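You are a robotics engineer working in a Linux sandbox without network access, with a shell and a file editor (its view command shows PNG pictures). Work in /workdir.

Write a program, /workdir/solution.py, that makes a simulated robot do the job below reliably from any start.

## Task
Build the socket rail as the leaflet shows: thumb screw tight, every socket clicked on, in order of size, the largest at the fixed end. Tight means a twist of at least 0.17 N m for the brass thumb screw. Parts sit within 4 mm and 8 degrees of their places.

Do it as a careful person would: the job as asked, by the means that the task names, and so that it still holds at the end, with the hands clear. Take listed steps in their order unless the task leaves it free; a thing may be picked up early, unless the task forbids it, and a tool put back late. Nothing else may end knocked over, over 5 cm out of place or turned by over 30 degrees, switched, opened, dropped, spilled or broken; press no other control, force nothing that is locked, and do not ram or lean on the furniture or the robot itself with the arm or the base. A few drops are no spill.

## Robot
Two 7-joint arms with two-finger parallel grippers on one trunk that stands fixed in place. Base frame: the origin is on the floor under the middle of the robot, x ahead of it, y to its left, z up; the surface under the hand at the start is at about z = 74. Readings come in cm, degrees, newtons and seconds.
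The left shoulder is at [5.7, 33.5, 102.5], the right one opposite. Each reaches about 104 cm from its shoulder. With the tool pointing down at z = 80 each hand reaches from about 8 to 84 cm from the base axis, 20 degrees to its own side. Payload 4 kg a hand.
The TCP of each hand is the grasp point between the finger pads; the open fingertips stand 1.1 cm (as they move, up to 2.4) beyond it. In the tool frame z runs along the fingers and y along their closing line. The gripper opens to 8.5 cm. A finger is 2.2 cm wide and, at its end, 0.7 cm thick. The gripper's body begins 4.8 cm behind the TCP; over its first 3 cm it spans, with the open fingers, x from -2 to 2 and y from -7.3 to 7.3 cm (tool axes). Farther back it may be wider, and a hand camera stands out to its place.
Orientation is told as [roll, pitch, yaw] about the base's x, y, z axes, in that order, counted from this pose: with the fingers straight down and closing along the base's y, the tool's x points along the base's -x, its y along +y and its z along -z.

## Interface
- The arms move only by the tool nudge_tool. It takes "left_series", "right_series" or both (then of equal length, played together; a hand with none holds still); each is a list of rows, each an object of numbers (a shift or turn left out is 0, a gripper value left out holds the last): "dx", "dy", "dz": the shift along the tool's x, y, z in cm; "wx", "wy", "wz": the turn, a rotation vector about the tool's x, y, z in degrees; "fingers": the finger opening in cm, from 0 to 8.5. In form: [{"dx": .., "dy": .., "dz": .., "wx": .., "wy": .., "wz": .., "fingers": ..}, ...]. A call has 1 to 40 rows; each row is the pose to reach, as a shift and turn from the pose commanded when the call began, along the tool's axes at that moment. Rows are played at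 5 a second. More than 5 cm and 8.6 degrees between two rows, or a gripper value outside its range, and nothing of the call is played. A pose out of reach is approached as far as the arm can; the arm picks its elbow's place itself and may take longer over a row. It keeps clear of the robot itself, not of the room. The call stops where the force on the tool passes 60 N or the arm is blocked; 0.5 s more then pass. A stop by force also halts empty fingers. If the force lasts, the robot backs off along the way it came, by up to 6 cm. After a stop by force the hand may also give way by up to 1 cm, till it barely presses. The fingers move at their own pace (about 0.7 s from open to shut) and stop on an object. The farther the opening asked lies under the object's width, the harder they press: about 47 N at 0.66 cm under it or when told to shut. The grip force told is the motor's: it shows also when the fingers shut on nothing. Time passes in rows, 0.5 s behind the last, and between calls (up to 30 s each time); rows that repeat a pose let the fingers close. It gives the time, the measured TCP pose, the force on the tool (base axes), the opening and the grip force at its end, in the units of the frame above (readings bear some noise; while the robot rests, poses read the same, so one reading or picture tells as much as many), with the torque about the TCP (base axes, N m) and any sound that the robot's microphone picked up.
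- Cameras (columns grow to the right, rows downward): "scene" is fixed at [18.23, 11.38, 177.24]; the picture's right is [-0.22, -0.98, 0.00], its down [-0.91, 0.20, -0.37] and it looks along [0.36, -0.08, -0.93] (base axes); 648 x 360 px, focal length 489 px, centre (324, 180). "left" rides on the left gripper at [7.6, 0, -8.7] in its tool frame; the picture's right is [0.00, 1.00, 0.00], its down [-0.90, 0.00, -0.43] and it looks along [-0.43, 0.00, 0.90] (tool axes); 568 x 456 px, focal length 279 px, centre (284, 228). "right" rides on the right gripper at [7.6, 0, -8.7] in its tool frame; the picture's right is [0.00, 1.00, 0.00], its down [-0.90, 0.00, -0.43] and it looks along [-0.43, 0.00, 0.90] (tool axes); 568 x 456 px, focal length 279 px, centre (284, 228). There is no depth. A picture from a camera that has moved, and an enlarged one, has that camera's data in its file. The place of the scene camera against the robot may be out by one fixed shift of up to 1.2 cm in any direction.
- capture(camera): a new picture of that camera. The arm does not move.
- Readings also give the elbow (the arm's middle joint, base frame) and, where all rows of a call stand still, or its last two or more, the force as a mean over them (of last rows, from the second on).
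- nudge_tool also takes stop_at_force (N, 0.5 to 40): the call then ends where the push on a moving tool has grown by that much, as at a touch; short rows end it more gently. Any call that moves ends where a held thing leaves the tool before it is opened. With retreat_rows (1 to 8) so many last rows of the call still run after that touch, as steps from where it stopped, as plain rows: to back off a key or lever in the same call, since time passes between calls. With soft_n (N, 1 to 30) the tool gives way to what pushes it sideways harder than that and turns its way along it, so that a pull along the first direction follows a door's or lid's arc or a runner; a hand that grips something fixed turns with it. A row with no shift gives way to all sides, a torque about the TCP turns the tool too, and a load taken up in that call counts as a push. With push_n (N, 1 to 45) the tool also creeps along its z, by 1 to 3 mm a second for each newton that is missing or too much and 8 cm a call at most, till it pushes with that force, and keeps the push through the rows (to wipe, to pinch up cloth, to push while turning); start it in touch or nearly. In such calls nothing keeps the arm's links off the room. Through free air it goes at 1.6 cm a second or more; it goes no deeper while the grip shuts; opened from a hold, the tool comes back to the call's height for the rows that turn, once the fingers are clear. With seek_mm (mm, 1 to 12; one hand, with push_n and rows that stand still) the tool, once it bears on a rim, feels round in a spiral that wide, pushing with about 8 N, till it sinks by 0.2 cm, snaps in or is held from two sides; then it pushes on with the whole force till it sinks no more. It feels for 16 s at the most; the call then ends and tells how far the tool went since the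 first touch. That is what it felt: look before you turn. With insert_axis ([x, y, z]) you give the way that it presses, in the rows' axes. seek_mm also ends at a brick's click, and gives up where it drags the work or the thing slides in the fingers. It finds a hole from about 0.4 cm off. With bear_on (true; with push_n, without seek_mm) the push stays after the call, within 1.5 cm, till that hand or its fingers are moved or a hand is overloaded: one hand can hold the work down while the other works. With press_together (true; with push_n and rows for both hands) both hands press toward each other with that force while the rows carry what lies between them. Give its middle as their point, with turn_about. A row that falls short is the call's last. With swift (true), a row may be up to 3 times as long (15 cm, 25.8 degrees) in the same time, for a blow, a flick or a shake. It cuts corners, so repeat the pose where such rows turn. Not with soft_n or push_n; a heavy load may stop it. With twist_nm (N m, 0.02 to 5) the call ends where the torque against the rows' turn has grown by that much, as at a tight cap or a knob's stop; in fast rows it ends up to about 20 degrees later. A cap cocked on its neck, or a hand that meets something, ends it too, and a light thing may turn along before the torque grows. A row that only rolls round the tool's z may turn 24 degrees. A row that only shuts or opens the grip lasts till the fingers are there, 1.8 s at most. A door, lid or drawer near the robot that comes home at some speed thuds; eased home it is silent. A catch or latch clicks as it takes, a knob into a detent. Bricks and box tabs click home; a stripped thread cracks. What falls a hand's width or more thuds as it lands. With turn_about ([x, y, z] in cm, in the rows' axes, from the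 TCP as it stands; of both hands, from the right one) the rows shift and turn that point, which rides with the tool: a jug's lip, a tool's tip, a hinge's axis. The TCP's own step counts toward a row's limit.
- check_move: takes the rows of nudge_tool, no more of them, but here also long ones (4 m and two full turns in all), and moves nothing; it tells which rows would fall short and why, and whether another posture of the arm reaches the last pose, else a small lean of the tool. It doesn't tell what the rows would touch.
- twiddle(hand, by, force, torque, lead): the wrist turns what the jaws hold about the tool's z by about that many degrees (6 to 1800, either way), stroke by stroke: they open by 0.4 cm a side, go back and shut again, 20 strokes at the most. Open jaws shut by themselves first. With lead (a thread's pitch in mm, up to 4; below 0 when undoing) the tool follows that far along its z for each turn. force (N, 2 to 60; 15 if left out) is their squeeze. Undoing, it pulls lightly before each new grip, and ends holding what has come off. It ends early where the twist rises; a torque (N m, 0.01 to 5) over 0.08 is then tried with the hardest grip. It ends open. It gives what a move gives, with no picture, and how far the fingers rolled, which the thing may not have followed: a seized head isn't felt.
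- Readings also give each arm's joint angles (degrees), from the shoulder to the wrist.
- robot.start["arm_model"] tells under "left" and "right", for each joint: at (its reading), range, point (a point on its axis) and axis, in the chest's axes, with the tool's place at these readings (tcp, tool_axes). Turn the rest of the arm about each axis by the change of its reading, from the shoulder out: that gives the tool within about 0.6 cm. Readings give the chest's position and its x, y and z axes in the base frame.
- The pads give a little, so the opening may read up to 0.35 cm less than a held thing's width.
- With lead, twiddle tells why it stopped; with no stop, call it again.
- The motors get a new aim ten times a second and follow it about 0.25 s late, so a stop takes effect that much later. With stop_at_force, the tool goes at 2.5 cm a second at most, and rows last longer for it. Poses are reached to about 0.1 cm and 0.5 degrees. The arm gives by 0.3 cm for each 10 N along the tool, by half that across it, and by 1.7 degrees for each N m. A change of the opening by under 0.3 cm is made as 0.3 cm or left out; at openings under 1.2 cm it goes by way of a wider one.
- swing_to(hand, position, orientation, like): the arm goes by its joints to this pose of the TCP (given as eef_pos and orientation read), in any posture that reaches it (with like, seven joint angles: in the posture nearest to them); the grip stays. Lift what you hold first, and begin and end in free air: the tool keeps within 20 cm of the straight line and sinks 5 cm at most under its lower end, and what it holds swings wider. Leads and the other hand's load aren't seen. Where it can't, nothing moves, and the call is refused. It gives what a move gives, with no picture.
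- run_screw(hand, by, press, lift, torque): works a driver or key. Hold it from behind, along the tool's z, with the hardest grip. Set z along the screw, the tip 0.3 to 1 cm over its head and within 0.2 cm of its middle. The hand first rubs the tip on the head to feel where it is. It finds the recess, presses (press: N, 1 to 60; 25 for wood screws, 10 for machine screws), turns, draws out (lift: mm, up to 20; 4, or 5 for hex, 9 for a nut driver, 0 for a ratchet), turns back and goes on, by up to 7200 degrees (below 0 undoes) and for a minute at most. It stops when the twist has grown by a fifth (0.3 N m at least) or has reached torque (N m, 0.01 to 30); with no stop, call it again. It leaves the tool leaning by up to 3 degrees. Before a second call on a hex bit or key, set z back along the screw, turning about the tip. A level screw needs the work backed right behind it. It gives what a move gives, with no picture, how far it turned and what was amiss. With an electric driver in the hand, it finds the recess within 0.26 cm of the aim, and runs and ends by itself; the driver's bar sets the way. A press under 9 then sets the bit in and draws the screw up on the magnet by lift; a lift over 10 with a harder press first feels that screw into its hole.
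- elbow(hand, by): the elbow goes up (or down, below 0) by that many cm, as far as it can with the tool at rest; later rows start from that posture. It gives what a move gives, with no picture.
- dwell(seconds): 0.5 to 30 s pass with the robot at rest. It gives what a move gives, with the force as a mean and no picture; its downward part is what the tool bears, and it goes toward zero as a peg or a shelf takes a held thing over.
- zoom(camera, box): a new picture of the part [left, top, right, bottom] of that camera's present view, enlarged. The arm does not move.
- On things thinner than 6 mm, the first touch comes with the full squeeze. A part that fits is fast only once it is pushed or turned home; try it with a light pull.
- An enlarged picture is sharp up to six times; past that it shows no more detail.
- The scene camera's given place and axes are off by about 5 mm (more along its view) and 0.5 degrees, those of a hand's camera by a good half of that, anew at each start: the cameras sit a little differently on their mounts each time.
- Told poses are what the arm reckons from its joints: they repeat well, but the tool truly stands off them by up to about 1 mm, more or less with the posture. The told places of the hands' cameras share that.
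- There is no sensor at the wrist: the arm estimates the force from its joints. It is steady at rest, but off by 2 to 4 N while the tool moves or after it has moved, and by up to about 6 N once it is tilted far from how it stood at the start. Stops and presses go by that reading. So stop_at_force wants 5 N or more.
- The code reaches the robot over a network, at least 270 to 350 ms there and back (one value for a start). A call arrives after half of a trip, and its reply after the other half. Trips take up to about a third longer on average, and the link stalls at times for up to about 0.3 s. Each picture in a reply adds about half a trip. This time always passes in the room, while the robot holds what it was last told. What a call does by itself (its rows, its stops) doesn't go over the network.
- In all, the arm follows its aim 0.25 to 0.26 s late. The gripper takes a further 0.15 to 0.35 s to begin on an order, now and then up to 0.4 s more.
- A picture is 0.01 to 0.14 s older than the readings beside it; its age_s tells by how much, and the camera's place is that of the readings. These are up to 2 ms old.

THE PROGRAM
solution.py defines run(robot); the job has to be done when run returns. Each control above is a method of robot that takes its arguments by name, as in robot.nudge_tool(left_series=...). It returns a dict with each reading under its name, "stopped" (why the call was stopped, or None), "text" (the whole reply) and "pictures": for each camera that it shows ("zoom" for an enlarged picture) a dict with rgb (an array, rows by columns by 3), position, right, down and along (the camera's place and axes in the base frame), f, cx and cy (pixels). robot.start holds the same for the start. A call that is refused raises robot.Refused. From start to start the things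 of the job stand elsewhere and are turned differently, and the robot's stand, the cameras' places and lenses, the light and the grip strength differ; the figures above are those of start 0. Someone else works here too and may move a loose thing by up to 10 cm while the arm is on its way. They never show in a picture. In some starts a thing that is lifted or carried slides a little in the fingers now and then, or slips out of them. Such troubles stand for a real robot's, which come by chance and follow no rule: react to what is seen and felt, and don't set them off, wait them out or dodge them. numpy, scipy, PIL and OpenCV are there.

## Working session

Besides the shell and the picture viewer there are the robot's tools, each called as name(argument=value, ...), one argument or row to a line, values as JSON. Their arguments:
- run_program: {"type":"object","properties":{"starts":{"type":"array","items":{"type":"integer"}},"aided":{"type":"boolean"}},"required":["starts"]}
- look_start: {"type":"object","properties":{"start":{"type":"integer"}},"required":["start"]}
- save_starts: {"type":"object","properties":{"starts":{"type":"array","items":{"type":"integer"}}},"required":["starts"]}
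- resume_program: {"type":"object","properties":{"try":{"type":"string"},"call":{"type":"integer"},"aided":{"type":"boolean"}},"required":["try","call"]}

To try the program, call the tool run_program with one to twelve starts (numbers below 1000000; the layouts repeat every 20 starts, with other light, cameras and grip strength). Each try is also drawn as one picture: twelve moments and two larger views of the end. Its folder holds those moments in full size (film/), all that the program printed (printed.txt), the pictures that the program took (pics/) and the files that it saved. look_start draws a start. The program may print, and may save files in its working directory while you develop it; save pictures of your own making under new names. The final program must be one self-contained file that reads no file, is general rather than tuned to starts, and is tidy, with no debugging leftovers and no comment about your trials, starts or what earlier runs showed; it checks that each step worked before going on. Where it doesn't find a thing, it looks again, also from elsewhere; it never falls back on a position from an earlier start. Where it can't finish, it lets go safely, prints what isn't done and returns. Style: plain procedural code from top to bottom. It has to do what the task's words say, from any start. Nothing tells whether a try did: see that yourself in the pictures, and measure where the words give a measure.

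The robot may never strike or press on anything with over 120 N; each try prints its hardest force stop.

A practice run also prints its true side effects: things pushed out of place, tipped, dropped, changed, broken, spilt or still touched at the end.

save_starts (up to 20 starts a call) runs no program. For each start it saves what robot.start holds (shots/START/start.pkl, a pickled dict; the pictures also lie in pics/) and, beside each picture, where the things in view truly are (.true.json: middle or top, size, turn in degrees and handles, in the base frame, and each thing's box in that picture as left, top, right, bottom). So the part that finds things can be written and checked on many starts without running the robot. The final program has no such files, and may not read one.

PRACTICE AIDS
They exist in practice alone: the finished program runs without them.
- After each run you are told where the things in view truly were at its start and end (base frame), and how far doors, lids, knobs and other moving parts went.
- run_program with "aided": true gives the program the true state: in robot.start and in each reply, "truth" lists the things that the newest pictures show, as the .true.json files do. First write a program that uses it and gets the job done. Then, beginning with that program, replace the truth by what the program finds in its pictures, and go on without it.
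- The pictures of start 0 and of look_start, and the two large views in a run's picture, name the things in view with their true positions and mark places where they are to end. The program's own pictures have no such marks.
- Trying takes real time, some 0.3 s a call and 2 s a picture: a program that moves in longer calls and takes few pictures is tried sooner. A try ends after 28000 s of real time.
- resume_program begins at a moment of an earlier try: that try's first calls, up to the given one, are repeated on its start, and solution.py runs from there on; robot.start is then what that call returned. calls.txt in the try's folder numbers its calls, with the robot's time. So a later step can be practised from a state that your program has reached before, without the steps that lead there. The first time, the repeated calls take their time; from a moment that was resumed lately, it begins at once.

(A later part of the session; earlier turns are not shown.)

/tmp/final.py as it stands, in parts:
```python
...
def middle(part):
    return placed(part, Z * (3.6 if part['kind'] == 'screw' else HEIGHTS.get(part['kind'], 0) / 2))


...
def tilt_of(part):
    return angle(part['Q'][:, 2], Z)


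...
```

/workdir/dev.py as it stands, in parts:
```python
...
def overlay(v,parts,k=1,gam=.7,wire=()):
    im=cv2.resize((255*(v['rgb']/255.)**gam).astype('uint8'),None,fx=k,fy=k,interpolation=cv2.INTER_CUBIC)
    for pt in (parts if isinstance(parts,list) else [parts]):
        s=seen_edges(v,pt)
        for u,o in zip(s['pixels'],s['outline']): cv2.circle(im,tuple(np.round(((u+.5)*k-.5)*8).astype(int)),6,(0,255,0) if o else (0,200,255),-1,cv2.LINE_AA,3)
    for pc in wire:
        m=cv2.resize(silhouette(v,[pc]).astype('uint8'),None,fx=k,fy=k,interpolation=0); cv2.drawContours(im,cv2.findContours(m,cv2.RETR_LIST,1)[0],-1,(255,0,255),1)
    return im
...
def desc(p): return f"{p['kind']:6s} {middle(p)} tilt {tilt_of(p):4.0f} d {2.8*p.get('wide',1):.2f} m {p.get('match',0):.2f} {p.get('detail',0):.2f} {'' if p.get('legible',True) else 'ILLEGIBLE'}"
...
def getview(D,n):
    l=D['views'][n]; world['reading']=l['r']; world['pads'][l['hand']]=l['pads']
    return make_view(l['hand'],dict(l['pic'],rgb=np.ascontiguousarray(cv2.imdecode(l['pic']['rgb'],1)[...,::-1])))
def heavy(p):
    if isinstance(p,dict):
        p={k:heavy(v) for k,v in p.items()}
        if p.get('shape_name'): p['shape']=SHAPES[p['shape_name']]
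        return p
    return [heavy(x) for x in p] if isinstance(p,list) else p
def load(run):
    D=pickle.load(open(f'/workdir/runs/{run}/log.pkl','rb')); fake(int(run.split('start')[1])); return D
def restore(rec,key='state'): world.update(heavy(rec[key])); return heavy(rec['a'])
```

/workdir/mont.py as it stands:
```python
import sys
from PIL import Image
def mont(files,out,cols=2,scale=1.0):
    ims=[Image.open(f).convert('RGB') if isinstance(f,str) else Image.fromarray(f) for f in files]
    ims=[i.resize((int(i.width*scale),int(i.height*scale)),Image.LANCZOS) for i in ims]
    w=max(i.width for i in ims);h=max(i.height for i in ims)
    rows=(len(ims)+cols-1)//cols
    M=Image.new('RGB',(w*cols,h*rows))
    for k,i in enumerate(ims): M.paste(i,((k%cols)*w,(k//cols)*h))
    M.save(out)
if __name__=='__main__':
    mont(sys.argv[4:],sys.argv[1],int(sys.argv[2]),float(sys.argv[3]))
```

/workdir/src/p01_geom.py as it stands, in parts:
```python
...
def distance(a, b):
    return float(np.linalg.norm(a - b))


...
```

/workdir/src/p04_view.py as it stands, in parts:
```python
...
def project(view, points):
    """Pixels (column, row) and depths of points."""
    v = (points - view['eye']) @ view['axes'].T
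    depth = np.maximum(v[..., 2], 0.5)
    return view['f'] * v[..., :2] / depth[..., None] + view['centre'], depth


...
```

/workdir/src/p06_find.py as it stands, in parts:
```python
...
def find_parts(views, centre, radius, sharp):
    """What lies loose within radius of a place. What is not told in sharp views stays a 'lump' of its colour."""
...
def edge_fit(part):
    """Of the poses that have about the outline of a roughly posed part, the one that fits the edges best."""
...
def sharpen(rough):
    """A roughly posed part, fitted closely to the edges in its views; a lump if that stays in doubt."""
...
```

```bash
cd /workdir; for s in 160 182 204 225 250 292 341 386; do echo "== $s"; awk '/TRIAL/{t=$0} /DROP/{d=$0; f=1} /TRUTH/&&f{ if (index(d,substr($0,index($0,"<"),5))) {print substr(d,1,46) " -> " substr($0,index($0,"<"),44); f=0}}' runs/019_start$s/trace.txt | grep -i "socket\|screw"; done; grep -n "DROP\|TRIAL\|!!" runs/019_start292/trace.txt | tail -12 | cut -c1-140;  grep -n "DROP\|TRIAL\|!!" runs/019_start341/trace.txt | tail -12| cut -c1-140; sed -n 690,745p runs/019_start250/trace.txt | cut -c1-170
```

```text
== 160
DROP <screw [ 62.97 -14.13  81.25] t138 m0.56/ -> <screw [ 64.75 -16.33  76.6 ] t73 m0.69/0.00
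DROP <screw [50.99 -5.22 82.39] t14 m0.69/0.00 -> <screw [53.99 -7.32 77.72] t71 m0.74/0.00> r
DROP <socket 13 [57.22  9.58 81.22] t50 m0.76/ -> <socket 13 [60.75  3.64 76.42] t89 m0.72/0.0
DROP <socket 13 [55.09  7.75 80.41] t58 m0.72/ -> <socket 13 [55.56  8.71 77.85] t89 m0.70/0.0
DROP <socket 22 [61.65  0.43 83.35] t16 m0.78/ -> <socket 22 [58.75 -5.49 76.98] t90 m0.74/0.0
DROP <socket 22 [ 62.38 -12.4   81.97] t91 m0. -> <socket 22 [ 65.98 -12.35  77.  ] t90 m0.76/
DROP <screw [50.27 -8.21 81.2 ] t127 m0.75/0.0 -> <screw [44.48  3.74 75.26] t94 m0.56/0.00> t
DROP <screw [65.83  0.   82.05] t116 m0.56/0.0 -> <screw [64.39  3.22 76.43] t73 m0.58/0.00> r
== 182
DROP <screw [ 55.7 -17.7  82.6] t54 m0.60/0.00 -> <screw [ 42.91 -19.48  75.45] t93 m0.58/0.00
DROP <screw [ 60.65 -11.    78.82] t91 m0.69/0 -> <screw [ 57.49 -10.39  76.57] t90 m0.68/0.00
DROP <socket 13 [64.98 -1.81 81.7 ] t100 m0.82 -> <socket 13 [65.11 -1.44 76.54] t89 m0.86/0.0
DROP <socket 13 [51.8  -8.76 82.07] t95 m0.86/ -> <socket 13 [ 50.   -10.46  77.23] t180 m0.83
DROP <socket 22 [57.6   4.97 82.27] t41 m0.90/ -> <socket 22 [76.9  17.11 76.93] t90 m0.72/0.0
DROP <socket 22 [63.33 10.57 84.16] t128 m0.72 -> <socket 22 [64.71  9.96 76.97] t90 m0.81/0.0
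DROP <screw [ 64.81 -12.64  78.86] t93 m0.68/0 -> <screw [ 64.11 -11.78  76.6 ] t71 m0.57/0.00
DROP <screw [ 59.29 -21.34  81.52] t100 m0.57/ -> <screw [ 57.47 -22.55  76.58] t90 m0.76/0.00
DROP <screw [ 52.57 -22.69  79.36] t78 m0.67/0 -> <screw [26.87 11.63 75.35] t90 m0.65/0.00> t
== 204
DROP <screw [50.04 -0.86 81.09] t96 m0.73/0.00 -> <screw [50.41  2.04 76.68] t100 m0.75/0.00> 
DROP <screw [60.53 14.18 82.86] t160 m0.75/0.0 -> <screw [59.99 13.82 76.02] t180 m0.72/0.00> 
DROP <socket 13 [63.38 18.76 80.08] t85 m0.72/ -> <socket 13 [64.55 17.22 76.37] t90 m0.80/0.0
DROP <socket 13 [53.92 12.8  81.34] t73 m0.80/ -> <socket 22 [66.82 13.6  77.12] t0 m0.69/0.00
DROP <socket 22 [53.88 10.29 82.78] t18 m0.77/ -> <socket 22 [55.65  9.48 78.58] t0 m0.79/0.00
DROP <socket 22 [51.13 17.81 82.2 ] t16 m0.79/ -> <socket 22 [49.35 21.53 76.87] t90 m0.75/0.0
DROP <screw [64.29 20.87 81.14] t154 m0.69/0.0 -> <screw [63.63 23.33 76.43] t90 m0.66/0.00> n
DROP <screw [60.75 25.08 82.7 ] t89 m0.66/0.00 -> <screw [69.67 19.29 76.47] t73 m0.70/0.00> f
DROP <screw [54.89 -3.98 81.72] t37 m0.70/0.00 -> <screw [ 60.54 -12.03  76.55] t75 m0.64/0.00
== 225
DROP <screw [ 65.57 -10.87  82.33] t110 m0.71/ -> <screw [59.35 -1.7  76.57] t90 m0.65/0.00> r
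DROP <screw [65.98 -8.56 80.41] t94 m0.65/0.00 -> <screw [66.26 -8.9  76.64] t73 m0.70/0.00> r
DROP <screw [ 60.31 -14.05  80.29] t23 m0.70/0 -> <screw [ 60.71 -16.04  76.64] t73 m0.67/0.00
DROP <socket 13 [64.71 19.73 84.79] t28 m0.80/ -> <socket 19 [62.16 20.22 77.14] t0 m0.78/0.00
DROP <socket 13 [63.43 11.81 80.75] t63 m0.79/ -> <socket 13 [63.26 11.07 76.38] t90 m0.76/0.0
DROP <socket 22 [59.5  16.55 84.4 ] t26 m0.75/ -> <socket 22 [58.65 16.95 77.16] t0 m0.57/0.00
DROP <screw [ 59.26 -20.43  83.71] t53 m0.68/0 -> <screw [ 68.08 -17.97  76.55] t90 m0.67/0.00
DROP <screw [ 49.92 -10.25  80.25] t110 m0.67/ -> <screw [48.08 -9.67 76.06] t180 m0.68/0.00> 
DROP <screw [ 52.69 -20.54  81.93] t14 m0.73/0 -> <screw [ 53.3  -18.12  77.33] t61 m0.69/0.00
== 250
DROP <screw [51.05 -4.11 82.56] t51 m0.74/0.00 -> <screw [49.39 -8.13 76.54] t74 m0.67/0.00> r
DROP <screw [60.71 -7.13 80.56] t79 m0.67/0.00 -> <screw [61.85 -6.39 76.57] t73 m0.61/0.00> r
DROP <socket 13 [53.9   9.74 81.71] t57 m0.79/ -> <socket 13 [54.24 10.93 77.46] t90 m0.71/0.0
DROP <socket 13 [63.28  6.5  81.53] t142 m0.71 -> <socket 13 [60.46  4.79 76.39] t90 m0.85/0.0
DROP <socket 22 [53.06 18.93 81.57] t23 m0.88/ -> <socket 22 [53.13 20.23 78.58] t0 m0.72/0.00
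DROP <socket 22 [64.51  7.85 82.96] t25 m0.72/ -> <socket 22 [63.58  3.54 76.83] t90 m0.64/0.0
== 292
DROP <screw [61.08  4.43 80.69] t102 m0.71/0.0 -> <screw [ 74.52 -16.77  76.47] t91 m0.54/0.00
DROP <screw [62.39 -6.01 80.79] t64 m0.64/0.00 -> <screw [62.72 -7.   76.41] t90 m0.60/0.00> r
DROP <socket 13 [57.64  6.7  80.64] t115 m0.87 -> <socket 21 [71.88 41.09 76.8 ] t90 m0.81/0.0
== 341
DROP <screw [ 60.35 -18.79  82.47] t105 m0.74/ -> <screw [ 61.85 -20.59  76.61] t73 m0.73/0.00
DROP <screw [ 56.84 -14.64  80.1 ] t135 m0.73/ -> <screw [ 62.82 -12.15  76.56] t90 m0.69/0.00
DROP <screw [ 52.37 -21.46  81.14] t65 m0.68/0 -> <screw [ 49.73 -17.85  76.54] t90 m0.67/0.00
DROP <socket 13 [50.65 14.35 81.87] t92 m0.75/ -> <socket 15 [71.83 15.27 76.55] t90 m0.79/0.0
== 386
DROP <screw [ 54.63 -23.65  81.09] t92 m0.68/0 -> <screw [ 57.81 -33.13  76.62] t74 m0.66/0.00
DROP <screw [ 66.84 -12.41  85.09] t23 m0.58/0 -> <screw [ 64.18 -26.05  76.56] t73 m0.60/0.00
DROP <socket 13 [56.29  7.41 80.73] t65 m0.86/ -> <socket 13 [52.15  6.66 76.37] t90 m0.81/0.0
DROP <socket 13 [57.65 -0.16 82.06] t104 m0.81 -> <socket 13 [ 44.96 -15.41  75.29] t90 m0.72/
DROP <socket 22 [62.85  8.02 82.9 ] t53 m0.81/ -> <socket 19 [63.49  7.45 76.61] t89 m0.66/0.0
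DROP <socket 22 [71.83 -3.35 80.18] t93 m0.76/ -> <socket 22 [72.17 -3.12 77.01] t89 m0.77/0.0
DROP <screw [ 65.97 -28.07  78.99] t89 m0.72/0 -> <screw [ 64.85 -28.56  76.62] t74 m0.69/0.00
DROP <screw [ 60.42 -30.91  83.05] t20 m0.69/0 -> <screw [ 65.96 -31.93  76.55] t90 m0.70/0.00
271:TRIAL stop rough <stop [63.44 -4.73 76.3 ] t180 m0.74/0.00>
283:DROP <stop [62.9  -7.38 81.82] t164 m0.74/0.00 right w2.80 o4.6 c3.0>
295:TRIAL stop fetch <stop [63.25 -7.18 76.29] t180 m0.66/0.00>
432:TRIAL screw rough <screw [ 42.7  -24.59  75.28] t90 m0.63/0.00>
445:DROP <screw [57.71  2.63 81.35] t139 m0.63/0.00 right w2.48 o3.9 c2.1>
455:TRIAL screw rough <screw [53.4   0.33 76.53] t73 m0.71/0.00>
467:DROP <screw [61.08  4.43 80.69] t102 m0.71/0.00 left w2.48 o3.8 c1.9>
498:TRIAL screw fetch <screw [ 74.52 -16.77  76.47] t91 m0.54/0.00>
536:DROP <screw [62.39 -6.01 80.79] t64 m0.64/0.00 right w2.45 o3.7 c1.5>
547:TRIAL socket 13 rough <socket 13 [65.08 19.8  76.42] t90 m0.87/0.00>
559:DROP <socket 13 [57.64  6.7  80.64] t115 m0.87/0.00 left w2.35 o3.8 c2.2>
699:TRIAL socket 13 rough None
287:TRIAL stop rough <stop [ 48.17 -12.78  76.68] t101 m0.78/0.00>
299:DROP <stop [ 63.17 -15.52  82.02] t64 m0.78/0.00 right w2.71 o4.1 c2.3>
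325:TRIAL stop fetch <stop [ 58.66 -10.98  76.39] t180 m0.78/0.00>
380:TRIAL screw rough <screw [ 48.78 -36.23  76.54] t90 m0.74/0.00>
393:DROP <screw [ 60.35 -18.79  82.47] t105 m0.74/0.00 right w2.44 o3.7 c1.8>
405:TRIAL screw rough <screw [ 61.85 -20.59  76.61] t73 m0.73/0.00>
417:DROP <screw [ 56.84 -14.64  80.1 ] t135 m0.73/0.00 right w2.64 o3.9 c2.3>
443:TRIAL screw fetch <screw [ 62.82 -12.15  76.56] t90 m0.69/0.00>
482:DROP <screw [ 52.37 -21.46  81.14] t65 m0.68/0.00 right w2.44 o3.7 c1.8>
493:TRIAL socket 13 rough <socket 13 [62.25  5.78 76.39] t90 m0.75/0.00>
505:DROP <socket 13 [50.65 14.35 81.87] t92 m0.75/0.00 left w2.35 o3.8 c1.9>
645:TRIAL socket 13 rough None
> grasp #623 <stop [40.5  6.  75.1] t0 m0.75/0.00 right w2.42 o3.7 c-0.3> <stop [-0.    0.    1.47] t180 m0.75/0.00 left w2.70 o4.0 c2.2>
 #624 nudge l  [61.04  5.05 86.39] [  0.5   0.1 149.9] F [-1.   0.1  0.1] Mz 0.13 w 8.5
 > refit #625 left <stop [40.5  6.  75.1] t0 m0.75/0.00 right w2.42 o3.7 c-0.3>
  view 171
  = <stop [40.63  6.04 75.1 ] t0 m0.89/0.00 right w2.42 o3.7 c-0.3> [ 0.13  0.04 -0.  ]
 #627 nudge l  [40.49  5.93 82.99] [  0.   -0.1 179.9] F [ 1.4 -0.6 -0.1] Mz 0.07 w 3.95
 #628 nudge l {'stop_at_force': 8} [40.59  6.07 79.66] [  0.1  -0.1 179.9] F [-1.9 -1.5 -0.4] Mz 0.18 w 3.95
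 #629 nudge l {'stop_at_force': 8} [40.7   6.08 76.6 ] [  0.   -0.1 179.9] F [0.2 0.1 1.4] Mz 0.18 w 3.95
 #630 nudge l  [40.68  6.07 76.6 ] [  -0.2    0.  -179.8] F [ 0.   0.5 -0.4] Mz 0.06 w 2.69
#631 nudge l  [40.7   6.07 80.13] [  -0.2    0.1 -179.7] F [ 0.1  1.4 -1.7] Mz -0.09 w 2.69
DROP <stop [63.8  22.19 83.58] t63 m0.75/0.00 left w2.69 o4.0 c2.2>
#635 nudge l  [64.2  23.46 84.37] [ 2.5 62.8 77. ] F [ 0.   1.4 -6.2] Mz 0.17 w 8.5
#636 nudge l  [64.19 23.45 87.35] [ 2.5 62.7 77. ] F [-2.7  1.7 -6.5] Mz 0.53 w 8.5
#637 dwell r  [ 26.98 -36.01 101.97] [   0.     0.1 -135.1] F [ 0.9  1.1 -1.2] Mz 0.01 w 8.5
> look_at #637 [63.8  22.19 76.7 ]
 view 172
 view 173
 view 174
 = <clip [62.86 18.45 76.37] t0 m0.68/0.00> <socket 19 [62.23 25.11 77.18] t0 m0.58/0.00> <stop [64.15 22.98 76.59] t101 m0.53/0.00> <socket 15 [67.58 21.89 76.47] t90 m0
TRUTH  <clip [62.86 18.45 76.37] t0 m0.68/0.00> red rail clip 0 d 0.09
TRUTH  <socket 19 [62.23 25.11 77.18] t0 m0.58/0.00> nineteen milli 0 d 0.09
TRUTH  <stop [64.15 22.98 76.59] t101 m0.53/0.00> black rail sto 101 d 0.05
TRUTH  <socket 15 [67.58 21.89 76.47] t90 m0.69/0.00> fifteen millim 90 d 0.07
> take_stock #643
TRIAL stop rough <stop [64.15 22.98 76.59] t101 m0.53/0.00>
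> plan_grip #643 left <stop [64.15 22.98 76.59] t101 m0.53/0.00> {tilt None}
 = <stop [ 0.6  -0.03  1.82] t78 m0.53/0.00 left w3.31 o4.6 c3.5> 0.5s
> grasp #643 <stop [64.15 22.98 76.59] t101 m0.53/0.00> <stop [ 0.6  -0.03  1.82] t78 m0.53/0.00 left w3.31 o4.6 c3.5>
 > refit #645 left <stop [64.15 22.98 76.59] t101 m0.53/0.00>
  view 175
  = <stop [64.13 23.01 76.59] t101 m0.53/0.00> [-0.02  0.02  0.  ]
 #647 nudge l  [63.75 23.3  84.95] [  0.   -2.1 135. ] F [ 0.3  1.1 -0.2] Mz 0.05 w 4.65
 #648 nudge l {'stop_at_force': 8} [63.69 23.37 81.37] [  0.   -2.2 135. ] F [ 0.2 -0.3  0.9] Mz 0.26 w 4.65
 #649 nudge l {'stop_at_force': 8} [63.79 23.34 78.53] [ -0.2  -1.7 135. ] F [-0.6  1.3  0.4] Mz -0.01 w 4.65
 #650 nudge l  [63.76 23.34 78.52] [ -0.1  -1.7 135. ] F [-0.5  1.4  0.7] Mz -0.01 w 2.2
#651 nudge l  [63.78 23.32 82.  ] [ -0.1  -1.7 135. ] F [-0.1  0.7 -0.8] Mz 0.06 w 2.2
DROP <stop [63.12 19.43 81.38] t79 m0.53/0.00 left w2.20 o4.6 c3.5>
#655 nudge l  [63.73 19.61 83.27] [ -12.9  -30.3 -119. ] F [-2.7  1.2 -1.1] Mz 0.35 w 8.5
#656 nudge l  [63.74 19.59 86.28] [ -12.8  -30.2 -119. ] F [-1.7  1.5 -2.3] Mz 0.28 w 8.5
#657 dwell r  [ 26.98 -36.01 101.97] [   0.     0.1 -135.1] F [-0.3  1.1 -0.5] Mz -0.03 w 8.5
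> look_at #657 [63.12 19.43 76.7 ]
 view 176
 view 177
 view 178
 = <clip [62.78 18.07 76.38] t0 m0.69/0.00> <socket 19 [62.24 25.12 77.16] t0 m0.65/0.00> <lump [64.87 22.83 77.16] t0 m0.00/0.00> <socket 15 [67.6  21.84 76.5 ] t90 m0.6
TRUTH  <clip [62.78 18.07 76.38] t0 m0.69/0.00> red rail clip 0 d 0.04
TRUTH BAD <lump [64.87 22.83 77.16] t0 m0.00/0.00> black rail sto 90 d 0.95
> take_stock #663
 > look_at #663 [64.87 22.83 77.16]
  view 179
  view 180
  view 181
  = <clip [62.78 18.08 76.4 ] t0 m0.74/0.00> <socket 19 [62.25 25.13 77.13] t0 m0.68/0.00> <lump [64.32 23.18 76.56] t0 m0.00/0.00> <socket 15 [67.61 21.86 76.51] t90 m0.
 TRUTH  <socket 19 [62.25 25.13 77.13] t0 m0.68/0.00> nineteen milli 0 d 0.07
 TRUTH BAD <lump [64.32 23.18 76.56] t0 m0.00/0.00> black rail sto 90 d 0.06
 TRUTH  <socket 15 [67.61 21.86 76.51] t90 m0.69/0.00> fifteen millim 90 d 0.12
```

```bash
cd /workdir; ls runs/019_start292/film runs/019_start341/film; sed -n 555,600p runs/019_start292/trace.txt | cut -c1-150; cat > t40.py <<'E'
exec(open('dev.py').read())
D=load('019_start292'); ims=[]
P=np.array([25.6,-14.9,75.2])
for k in range(150,330):
    v=getview(D,k); px,d=project(v,P)
    if v['f']<400 and 20<px[0]<548 and 20<px[1]<436 and v['clear'][int(px[1]),int(px[0])]>0:
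        im=v['rgb'].copy(); cv2.circle(im,tuple(px.astype(int)),25,(0,255,0),1); cv2.putText(im,str(k),(5,20),0,.7,(255,255,0),2); ims.append(im)
print(len(ims)); cv2.imwrite('o.png',np.vstack([np.hstack(ims[:3]),np.hstack(ims[3:6])])[...,::-1])
E
python3 t40.py
```

```text
runs/019_start292/film:
00_0s.png
01_86s.png
02_154s.png
03_316s.png
04_622s.png
05_852s.png
06_1166s.png
07_1439s.png
08_1967s.png
09_2688s.png
10_2983s.png
11_3420s.png

runs/019_start341/film:
00_0s.png
01_87s.png
02_147s.png
03_304s.png
04_574s.png
05_890s.png
06_1093s.png
07_1509s.png
08_2062s.png
09_2681s.png
10_2976s.png
11_3326s.png
 #469 nudge l {'stop_at_force': 8} [65.07 19.8  81.27] [  0.1  -0.3 150. ] F [-1.9  0.9  0.4] Mz -0.19 w 3.88
 #470 nudge l {'stop_at_force': 8} [65.09 19.77 78.3 ] [ -0.4  -0.3 149.9] F [-1.5  1.4  1.6] Mz -0.03 w 3.88
 #471 nudge l  [65.11 19.79 78.34] [ -0.4  -0.3 150. ] F [-1.5  2.1  1.4] Mz -0.02 w 2.35
#472 nudge l  [65.12 19.77 81.86] [ -0.4  -0.3 150. ] F [-0.8  0.8 -2.7] Mz -0.06 w 2.35
DROP <socket 13 [57.64  6.7  80.64] t115 m0.87/0.00 left w2.35 o3.8 c2.2>
#477 nudge l  [57.44  7.56 82.45] [ -8.8 -25.7 -55.9] F [-1.5  0.7  0.6] Mz 0.08 w 8.53
#478 nudge l  [57.44  7.49 85.38] [ -8.7 -25.6 -55.9] F [-2.1  1.1 -1.4] Mz 0.01 w 8.53
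#479 dwell r  [ 26.96 -35.98 102.02] [   0.    -0.1 -134.8] F [1.  1.4 0.9] Mz 0.12 w 8.53
> look_at #479 [57.64  6.7  76.7 ]
 view 126
 view 127
 view 128
 =
> take_stock #486
 view 129
 view 130
 view 131
 view 132
 view 133
 view 134
 view 135
 view 136
 > survey #504 [{} {} {}]
 > look_at #504 [ 79.42 -26.42  79.11]
  view 137
  view 138
  view 139
  = <clip [ 82.59 -26.98  76.39] t0 m0.73/0.00>
 TRUTH  <clip [ 82.59 -26.98  76.39] t0 m0.73/0.00> red rail clip 0 d 0.12
 > look_at #511 [ 27.47 -14.95  77.49]
  view 140
  view 141
  view 142
  =
 > look_at #517 [70.87 38.33 78.82]
  view 143
  view 144
  view 145
  = <socket 21 [71.88 41.09 76.8 ] t90 m0.81/0.00> <socket 10 [72.7  33.6  76.36] t90 m0.78/0.00> <lump [73.06 43.81 74.74] t0 m0.00/0.00>
 TRUTH  <socket 21 [71.88 41.09 76.8 ] t90 m0.81/0.00> twenty-one mil 91 d 0.10
 > look_at #526 [73.06 43.81 74.74]
  view 146
  view 147
  view 148
  = <socket 21 [71.88 41.07 76.8 ] t90 m0.74/0.00>
 TRUTH  <socket 21 [71.88 41.07 76.8 ] t90 m0.74/0.00> twenty-one mil 91 d 0.10
22
```

View /workdir/o.png

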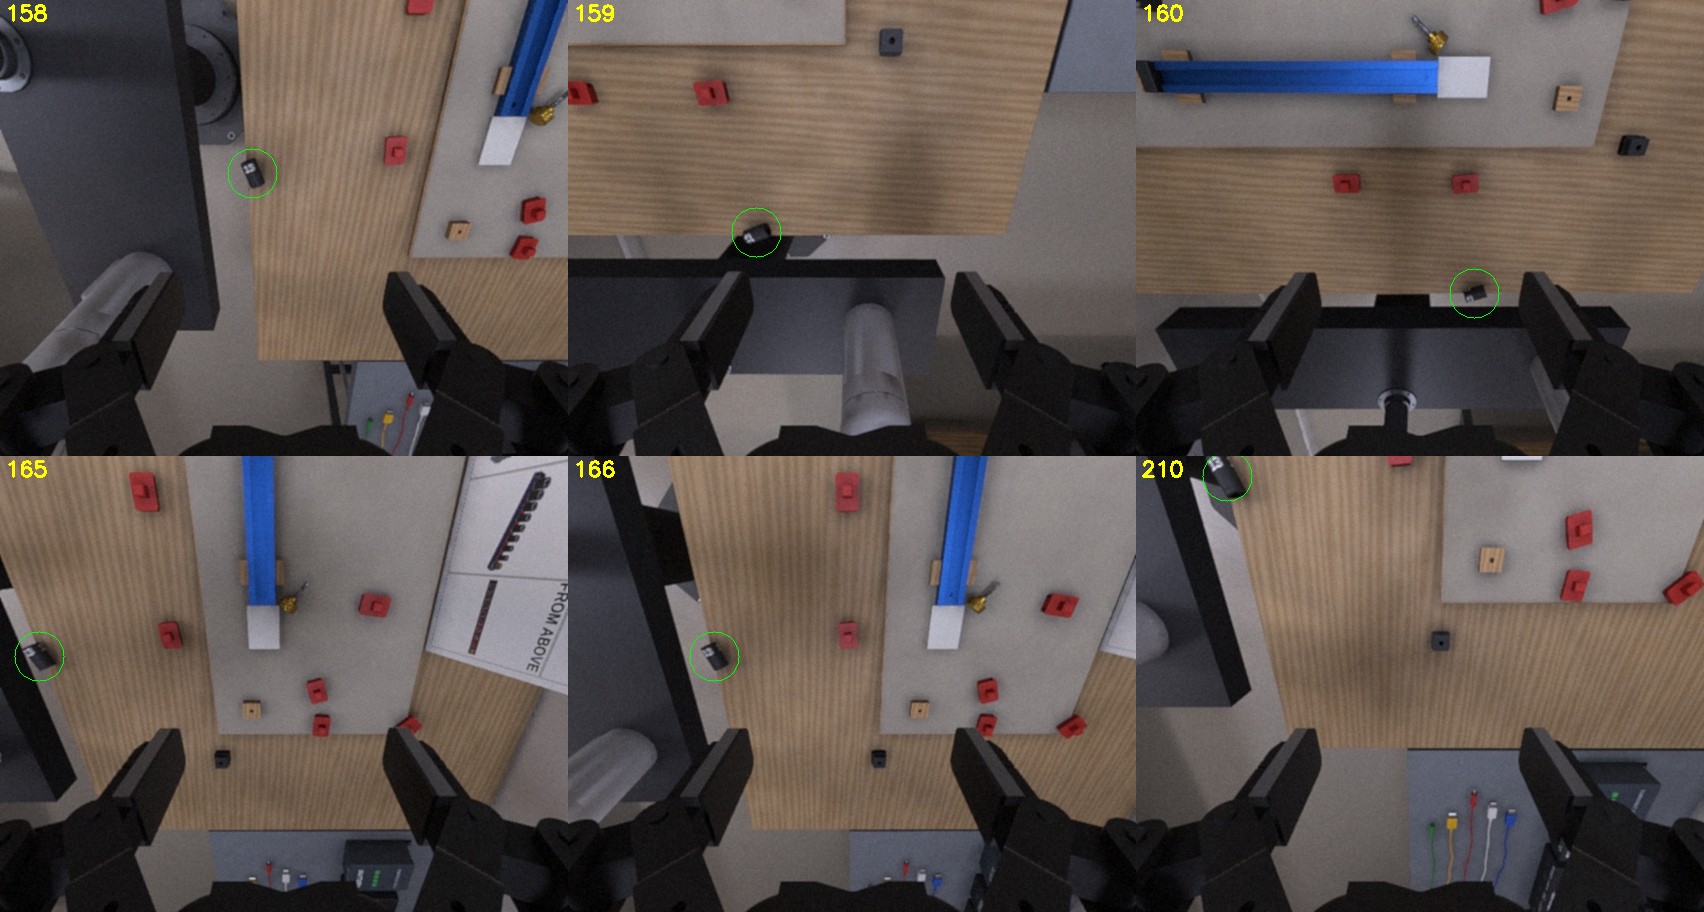

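```bash
cd /workdir; cat > t41.py <<'E'
exec(open('dev.py').read())
for run in sorted(os.path.basename(r) for r in glob.glob('runs/01[469]_*')):
    D=load(run); N=D['notes']; T=open(f'runs/{run}/trace.txt').read().split('\n')
    import re
    for i,l in enumerate(T):
        m=re.search(r'#(\d+) SETBACK the (.*) slipped',l)
        if not m: continue
        n=int(m[1]); name=m[2]
        before=[r for r in N if r['n']<n and r['f']=='grasp'][-1]; after=[r for r in N if r['n']>=n and r['f']=='look_at'][0]
        g=[r for r in N if r['n']>=n and r['f']=='grasp']
        src=heavy(before['a'])[0]; pl=after['a'][0]; new=heavy(g[0]['a'])[0] if g else None
        z=[x for x in T[i:i+3] if f'#{n} ' in x and 'SETBACK' not in x]
        print(run,name,'calls after grasp',n-before['n'],'from',middle(src).round(),'t%.0f'%tilt_of(src),'noticed at',pl[:2].round(),'found',new['name'],middle(new).round(),'t%.0f'%tilt_of(new),'| moved %.0f'%min(distance(middle(new)[:2],pl[:2]),distance(middle(new)[:2],middle(src)[:2])), (z[0].strip()[:45] if z else ''))
E
python3 t41.py 2>&1 | cut -c1-230
```

```text
014_start25 screw calls after grasp 11 from [ 50. -33.  77.] t90 noticed at [ 53. -26.] found screw [ 53. -25.  77.] t90 | moved 1 #477 dwell r  [ 53.16 -26.79  82.61] [  0.   
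014_start25 screw calls after grasp 11 from [ 50. -33.  77.] t90 noticed at [ 53. -26.] found screw [ 53. -25.  77.] t90 | moved 1 
014_start25 socket 17 calls after grasp 17 from [66. 32. 77.] t0 noticed at [49.  4.] found socket 17 [49.  4. 77.] t0 | moved 0 #710 dwell r  [ 26.99 -36.01 102.03] [   0.  
014_start25 socket 17 calls after grasp 17 from [66. 32. 77.] t0 noticed at [49.  4.] found socket 17 [49.  4. 77.] t0 | moved 0 #710 nudge l {'stop_at_force': 20} [49.25  4.
016_start41 socket 22 calls after grasp 8 from [60. 22. 77.] t0 noticed at [61. 22.] found socket 22 [61. 21. 77.] t0 | moved 0 #622 dwell r  [ 27.05 -36.01 102.03] [  -0.1 
016_start41 socket 22 calls after grasp 8 from [60. 22. 77.] t0 noticed at [61. 22.] found socket 22 [61. 21. 77.] t0 | moved 0 #622 nudge l  [60.53 21.55 83.56] [  0.1   0.
016_start41 socket 10 calls after grasp 14 from [72. 26. 76.] t90 noticed at [41. 18.] found socket 10 [37. 30. 75.] t90 | moved 13 #1076 dwell r  [ 27.03 -36.01 102.09] [   0.2
016_start41 socket 10 calls after grasp 14 from [72. 26. 76.] t90 noticed at [41. 18.] found socket 10 [37. 30. 75.] t90 | moved 13 
016_start47 socket 24 calls after grasp 9 from [69. 21. 77.] t0 noticed at [69. 21.] found socket 24 [69. 21. 77.] t0 | moved 0 #496 dwell r  [ 27. -36. 102.] [   0.     0.1
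016_start47 socket 24 calls after grasp 9 from [69. 21. 77.] t0 noticed at [69. 21.] found socket 24 [69. 21. 77.] t0 | moved 0 #496 nudge l  [68.66 21.34 83.48] [ -0.2  -0.
016_start47 socket 13 calls after grasp 10 from [46.  9. 75.] t90 noticed at [45.  9.] found socket 13 [49.  9. 75.] t90 | moved 4 #824 dwell r  [ 27. -36. 102.] [   0.     0.1
016_start47 socket 13 calls after grasp 10 from [46.  9. 75.] t90 noticed at [45.  9.] found socket 13 [49.  9. 75.] t90 | moved 4 
016_start53 clip calls after grasp 10 from [ 74. -29.  77.] t0 noticed at [ 74. -29.] found clip [ 74. -29.  76.] t0 | moved 0 #315 dwell r  [ 74.11 -28.53  82.58] [-0.2 -0
016_start53 clip calls after grasp 10 from [ 74. -29.  77.] t0 noticed at [ 74. -29.] found clip [ 74. -29.  76.] t0 | moved 0 #315 nudge r  [ 74.11 -28.53  82.58] [-0.2 -0
016_start53 screw calls after grasp 11 from [ 57. -29.  77.] t90 noticed at [ 56. -22.] found screw [ 79. -25.  76.] t109 | moved 22 #469 dwell r  [ 56.11 -22.6   82.76] [  -0.1 
016_start53 screw calls after grasp 11 from [ 57. -29.  77.] t90 noticed at [ 56. -22.] found screw [ 79. -25.  76.] t109 | moved 22 
016_start53 socket 19 calls after grasp 8 from [60. 16. 77.] t91 noticed at [60. 16.] found socket 19 [61. 16. 77.] t90 | moved 1 #894 dwell r  [ 26.99 -35.97 102.07] [   0.2 
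016_start53 socket 19 calls after grasp 8 from [60. 16. 77.] t91 noticed at [60. 16.] found socket 19 [61. 16. 77.] t90 | moved 1 #894 nudge l  [60.85 16.04 81.26] [   0.2   -
016_start54 clip calls after grasp 11 from [63. -9. 76.] t0 noticed at [ 54. -15.] found clip [ 54. -15.  77.] t0 | moved 0 #275 dwell r  [ 54.28 -15.49  80.83] [  0.   
016_start54 clip calls after grasp 11 from [63. -9. 76.] t0 noticed at [ 54. -15.] found clip [ 54. -15.  77.] t0 | moved 0 #275 nudge r {'stop_at_force': 8} [ 54.28 -15
016_start54 clip calls after grasp 10 from [ 75. -23.  76.] t0 noticed at [ 76. -22.] found clip [69.  4. 76.] t0 | moved 27 #364 dwell r  [ 75.34 -22.83  93.92] [  7.6  
016_start54 clip calls after grasp 10 from [ 75. -23.  76.] t0 noticed at [ 76. -22.] found clip [69.  4. 76.] t0 | moved 27 
016_start56 socket 13 calls after grasp 9 from [63. 11. 76.] t90 noticed at [64. 10.] found socket 13 [63. 10. 76.] t90 | moved 0 #737 dwell r  [62.83 11.11 81.55] [  0.1 -30.
016_start56 socket 13 calls after grasp 9 from [63. 11. 76.] t90 noticed at [64. 10.] found socket 13 [63. 10. 76.] t90 | moved 0 #737 nudge r  [62.83 11.11 81.55] [  0.1 -30.
019_start160 stop calls after grasp 11 from [46. -7. 76.] t0 noticed at [48. -8.] found stop [47. -8. 76.] t0 | moved 1 #162 dwell r  [47.6  -7.87 82.26] [   3.5    
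019_start160 stop calls after grasp 11 from [46. -7. 76.] t0 noticed at [48. -8.] found stop [47. -8. 76.] t0 | moved 1 
019_start160 screw calls after grasp 13 from [ 52. -32.  77.] t90 noticed at [ 55. -15.] found screw [ 58. -18.  76.] t159 | moved 4 #401 dwell r  [ 54.3  -14.87  82.46] [  23.6 
019_start160 screw calls after grasp 13 from [ 52. -32.  77.] t90 noticed at [ 55. -15.] found screw [ 58. -18.  76.] t159 | moved 4 
019_start160 socket 22 calls after grasp 12 from [ 66. -12.  77.] t90 noticed at [61. -9.] found socket 22 [63. -8. 77.] t90 | moved 2 #814 dwell r  [ 61.59 -10.43  83.04] [-16.9 -
019_start160 socket 22 calls after grasp 12 from [ 66. -12.  77.] t90 noticed at [61. -9.] found socket 22 [63. -8. 77.] t90 | moved 2 
019_start204 screw calls after grasp 12 from [60. 14. 76.] t180 noticed at [46. 11.] found screw [50. 12. 76.] t179 | moved 4 #497 dwell r  [ 27.   -35.99 102.02] [  -0.1 
019_start204 screw calls after grasp 12 from [60. 14. 76.] t180 noticed at [46. 11.] found screw [50. 12. 76.] t179 | moved 4 
019_start204 screw calls after grasp 9 from [41. 10. 75.] t90 noticed at [41. 10.] found screw [40. 10. 75.] t90 | moved 0 #538 dwell r  [40.62  7.99 80.09] [  0.   44.
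019_start204 screw calls after grasp 9 from [41. 10. 75.] t90 noticed at [41. 10.] found screw [40. 10. 75.] t90 | moved 0 #538 nudge r  [40.62  7.99 80.09] [  0.   44.
019_start204 screw calls after grasp 12 from [40. 10. 75.] t90 noticed at [41. 10.] found socket 13 [59. 17. 76.] t90 | moved 20 #560 dwell r  [40.72  8.11 82.76] [ -3.2  42.
019_start204 screw calls after grasp 12 from [40. 10. 75.] t90 noticed at [41. 10.] found socket 13 [59. 17. 76.] t90 | moved 20 
019_start250 clip calls after grasp 10 from [ 76. -30.  76.] t33 noticed at [ 76. -30.] found clip [ 66. -31.  76.] t32 | moved 10 #303 dwell r  [ 76.05 -29.94  81.16] [ -0.1  
019_start250 clip calls after grasp 10 from [ 76. -30.  76.] t33 noticed at [ 76. -30.] found clip [ 66. -31.  76.] t32 | moved 10 #303 nudge r  [ 76.05 -29.94  81.16] [ -0.1  
019_start341 stop calls after grasp 10 from [ 64. -23.  76.] t0 noticed at [ 62. -22.] found stop [ 61. -22.  76.] t0 | moved 1 #177 dwell r  [ 61.38 -22.38  81.97] [ -5.5  
019_start341 stop calls after grasp 10 from [ 64. -23.  76.] t0 noticed at [ 62. -22.] found stop [ 61. -22.  76.] t0 | moved 1 
019_start386 screw calls after grasp 10 from [ 58. -33.  77.] t74 noticed at [ 54. -25.] found screw [ 51. -28.  77.] t52 | moved 4 #463 dwell r  [ 54.9  -24.37  82.74] [   9.  
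019_start386 screw calls after grasp 10 from [ 58. -33.  77.] t74 noticed at [ 54. -25.] found screw [ 51. -28.  77.] t52 | moved 4 
019_start386 clip calls after grasp 10 from [ 76. -34.  77.] t0 noticed at [ 76. -34.] found socket 22 [76.  0. 77.] t0 | moved 35 #777 dwell r  [ 75.59 -34.4   83.81] [  -0.1 
019_start386 clip calls after grasp 10 from [ 76. -34.  77.] t0 noticed at [ 76. -34.] found socket 22 [76.  0. 77.] t0 | moved 35 
```

```bash
cd /workdir; cat > t42.py <<'E'
exec(open('dev.py').read())
D=load('019_start250'); ims=[]
R=[r for r in D['notes'] if r['f']=='look_at' and r['v0'] in(176,179,182)]
for r in R:
    a=restore(r); V=[getview(D,k) for k in range(r['v0'],r['v1'])]
    F=find_parts(V,a[0],7,True); row=[]
    for p in F:
        if p['kind']=='lump': print('lump',middle(p)); continue
        e=edge_fit(p); print(desc(p),'->',desc(e),'->',desc(sharpen(p))); row.append(e)
    ims.append(np.hstack([overlay(v,row,1,.55) for v in V])); print([t for t in r['truth'] if 'stop' in t['name']])
cv2.imwrite('o.png',np.vstack(ims[:2])[...,::-1])
E
python3 t42.py
```

```text
clip   [62.75 18.1  76.47] tilt    2 d 2.80 m 0.95 0.00  -> clip   [62.78 18.07 76.38] tilt    0 d 2.80 m 0.68 0.00  -> clip   [62.78 18.07 76.38] tilt    0 d 2.80 m 0.68 0.00 
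socket [62.26 25.08 77.15] tilt    1 d 2.79 m 0.72 0.00  -> socket [62.24 25.12 77.16] tilt    0 d 2.88 m 0.64 0.00  -> socket [62.24 25.12 77.16] tilt    0 d 2.90 m 0.64 0.00 
lump [64.87 22.84 77.16]
socket [67.58 21.84 76.45] tilt   92 d 2.45 m 0.76 0.00  -> socket [67.6  21.84 76.5 ] tilt   90 d 2.47 m 0.69 0.00  -> socket [67.6  21.84 76.5 ] tilt   90 d 2.48 m 0.69 0.00 
[{'name': 'black rail stop', 'centre': [64.3, 23.2, 76.5], 'size': [2.7, 2.8, 2.2], 'yaw': 51.0, 'tilt': 90, 'foot_top_z': [75.2, 77.9]}]
clip   [62.76 18.11 76.46] tilt    3 d 2.80 m 0.94 0.00  -> clip   [62.78 18.08 76.4 ] tilt    0 d 2.80 m 0.74 0.00  -> clip   [62.78 18.08 76.4 ] tilt    0 d 2.80 m 0.74 0.00 
socket [62.31 25.08 77.13] tilt    3 d 2.84 m 0.73 0.00  -> socket [62.25 25.13 77.14] tilt    0 d 2.89 m 0.67 0.00  -> socket [62.25 25.13 77.14] tilt    0 d 2.90 m 0.67 0.00 
stop   [64.35 23.25 76.67] tilt   10 d 2.80 m 0.53 0.00  -> stop   [64.32 23.18 76.56] tilt   90 d 2.80 m 0.47 0.00  -> lump   [64.32 23.18 76.56] tilt    0 d 2.80 m 0.00 0.00 
socket [67.6  21.88 76.37] tilt   90 d 2.49 m 0.75 0.00  -> socket [67.61 21.86 76.51] tilt   90 d 2.47 m 0.69 0.00  -> socket [67.61 21.86 76.51] tilt   90 d 2.48 m 0.69 0.00 
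[{'name': 'black rail stop', 'centre': [64.3, 23.2, 76.5], 'size': [2.7, 2.8, 2.2], 'yaw': 51.0, 'tilt': 90, 'foot_top_z': [75.2, 77.9]}]
clip   [62.74 18.12 76.46] tilt    0 d 2.80 m 0.95 0.00  -> clip   [62.74 18.11 76.39] tilt    1 d 2.80 m 0.68 0.00  -> clip   [62.74 18.11 76.39] tilt    0 d 2.80 m 0.68 0.00 
socket [62.25 25.13 77.13] tilt    1 d 2.83 m 0.70 0.00  -> socket [62.21 25.16 77.15] tilt    0 d 2.89 m 0.63 0.00  -> socket [62.21 25.16 77.15] tilt    0 d 2.90 m 0.63 0.00 
socket [67.54 21.91 76.37] tilt   88 d 2.46 m 0.71 0.00  -> socket [67.58 21.87 76.46] tilt   90 d 2.47 m 0.60 0.00  -> socket [67.58 21.87 76.46] tilt   90 d 2.48 m 0.60 0.00 
stop   [64.26 23.27 76.83] tilt   13 d 2.80 m 0.50 0.00  -> stop   [64.28 23.21 76.56] tilt   90 d 2.80 m 0.44 0.00  -> lump   [64.28 23.21 76.56] tilt    0 d 2.80 m 0.00 0.00 
[{'name': 'black rail stop', 'centre': [64.3, 23.2, 76.5], 'size': [2.7, 2.8, 2.2], 'yaw': 51.0, 'tilt': 90, 'foot_top_z': [75.2, 77.9]}]
```

View /workdir/o.png

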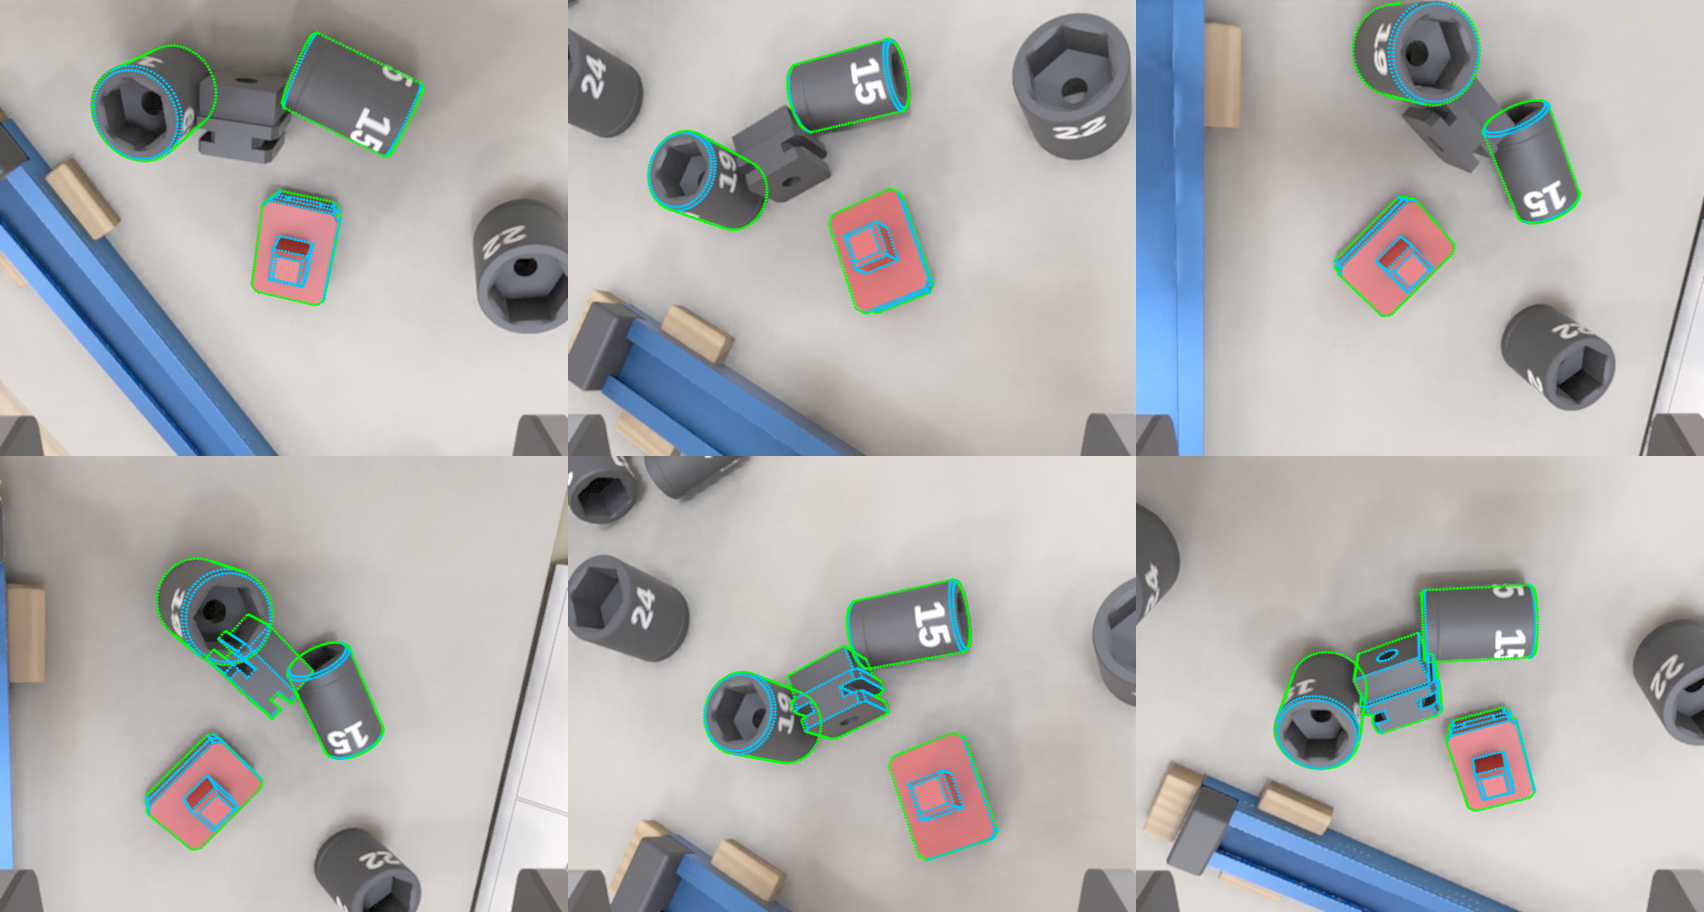

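```bash
cd /workdir; for s in 160 182 250 386; do echo "=== $s"; grep -n -B9 -A16 "!! the fingers closed\|!! the .* is not where" runs/019_start$s/trace.txt | grep "grasp\|TRUTH\|!!\|= <\|= None\|DROP" | cut -c1-175; done
```

```text
=== 160
175- = <stop [-0.   -0.    2.64] t180 m0.89/0.00 right w2.40 o3.7 c-0.3> 0.1s
176-> grasp #190 <stop [ 48.91 -21.83  76.4 ] t0 m0.89/0.00> <stop [-0.   -0.    2.64] t180 m0.89/0.00 right w2.40 o3.7 c-0.3>
179-  = <stop [ 48.85 -21.83  76.41] t0 m0.85/0.00> [-0.06 -0.    0.  ]
184: !! the fingers closed to 0.0 cm on the stop
193- = <stop [ 53.36 -24.62  76.43] t0 m0.89/0.00>
196- = <stop [ 0.   -0.    2.64] t180 m0.89/0.00 right w2.40 o3.7 c-0.3> 0.1s
197-> grasp #207 <stop [ 53.36 -24.62  76.43] t0 m0.89/0.00> <stop [ 0.   -0.    2.64] t180 m0.89/0.00 right w2.40 o3.7 c-0.3>
200-  = <stop [ 53.38 -24.62  76.43] t0 m0.87/0.00> [ 0.02  0.   -0.  ]
=== 182
122-  = <screw [ 46.18 -40.43  75.5 ] t96 m0.69/0.00>
123- TRUTH  <screw [ 46.18 -40.43  75.5 ] t96 m0.69/0.00> red rail clip 0 d 13.01
126- = <stop [-0.   -0.    1.47] t180 m0.85/0.00 right w2.73 o4.0 c2.1> 0.4s
127-> grasp #150 <stop [47.91 -9.73 76.41] t0 m0.85/0.00> <stop [-0.   -0.    1.47] t180 m0.85/0.00 right w2.73 o4.0 c2.1>
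130-  = None None
131: !! the stop is not where it was
=== 250
116-  = <clip [ 75.78 -30.12  76.09] t33 m0.76/0.00>
117- TRUTH  <clip [ 75.78 -30.12  76.09] t33 m0.76/0.00> red rail clip 33 d 0.12
120- = <stop [0.   0.01 1.46] t75 m0.79/0.00 right w2.85 o4.2 c2.3> 0.5s
121-> grasp #146 <stop [42.5  -8.85 75.37] t104 m0.79/0.00> <stop [0.   0.01 1.46] t75 m0.79/0.00 right w2.85 o4.2 c2.3>
124-  = None None
125: !! the stop is not where it was
243-  = <stop [-1.25 -0.    2.27] t120 m0.71/0.00 left w2.40 o3.7 c1.8> 0.0s
244- > grasp #240 <stop [40.61 15.4  75.29] t90 m0.71/0.00> <stop [-1.25 -0.    2.27] t120 m0.71/0.00 left w2.40 o3.7 c1.8>
247-   = <stop [40.53 15.36 75.3 ] t90 m0.79/0.00> [-0.08 -0.03  0.  ]
252:  !! the fingers closed to 2.8 cm on the stop
253: !! the fingers closed to 2.8 cm on the stop
262- = <stop [40.56 15.36 75.26] t90 m0.76/0.00>
263-TRUTH  <stop [40.56 15.36 75.26] t90 m0.76/0.00> black rail sto 90 d 0.09
266- = None 0.0s
269-  = None 0.1s
=== 386
253-  = <clip [ 58.42 -30.75  76.49] t0 m0.74/0.00>
254- TRUTH  <clip [ 58.42 -30.75  76.49] t0 m0.74/0.00> red rail clip 0 d 0.11
257- = <clip [-0.    0.    1.06] t165 m0.61/0.00 right w2.83 o4.1 c2.1> 0.4s
258-> grasp #265 <clip [ 69.92 -46.34  75.75] t18 m0.61/0.00> <clip [-0.    0.    1.06] t165 m0.61/0.00 right w2.83 o4.1 c2.1>
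261-  = None None
262: !! the clip is not where it was
269- = <clip [ 69.96 -46.75  75.32] t0 m0.71/0.00>
270-TRUTH  <clip [ 69.96 -46.75  75.32] t0 m0.71/0.00> red rail clip 0 d 0.14
273- = <clip [-0.   -0.    1.47] t180 m0.71/0.00 right w2.81 o4.1 c2.4> 0.4s
274-> grasp #276 <clip [ 69.96 -46.75  75.32] t0 m0.71/0.00> <clip [-0.   -0.    1.47] t180 m0.71/0.00 right w2.81 o4.1 c2.4>
277-  = <clip [ 69.95 -46.74  75.32] t0 m0.70/0.00> [-0.    0.01  0.  ]
```

```bash
cd /workdir; python3 - <<'E'
import cv2,numpy as np
ims=[]
for s in (182,204,225,250,271,292,319,341,363,386,414):
    import glob
    f=sorted(glob.glob(f'runs/018_start{s}/film/*.png'))[-1]; im=cv2.imread(f); 
    h,w=im.shape[:2]; hsv=cv2.cvtColor(im,cv2.COLOR_BGR2HSV); m=(((hsv[...,0]<6)|(hsv[...,0]>172))&(hsv[...,1]>140)&(hsv[...,2]>60)); m[:int(.4*h)]=0; m[:,int(.75*w):]=0
    ys,xs=np.nonzero(m); cx,cy=int(np.median(xs)),int(np.median(ys)); k=w/648
    c=im[max(0,cy-int(30*k)):cy+int(24*k),max(0,cx-int(95*k)):cx+int(115*k)]; c=cv2.resize(c,(840,216),interpolation=cv2.INTER_CUBIC); cv2.putText(c,str(s),(5,22),0,.8,(0,255,255),2); ims.append(c)
ims.append(ims[0]*0); print(h,w)
cv2.imwrite('m1.png',np.vstack([np.hstack(ims[i:i+2]) for i in range(0,12,2)]))
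E
```

```text
400 640
```

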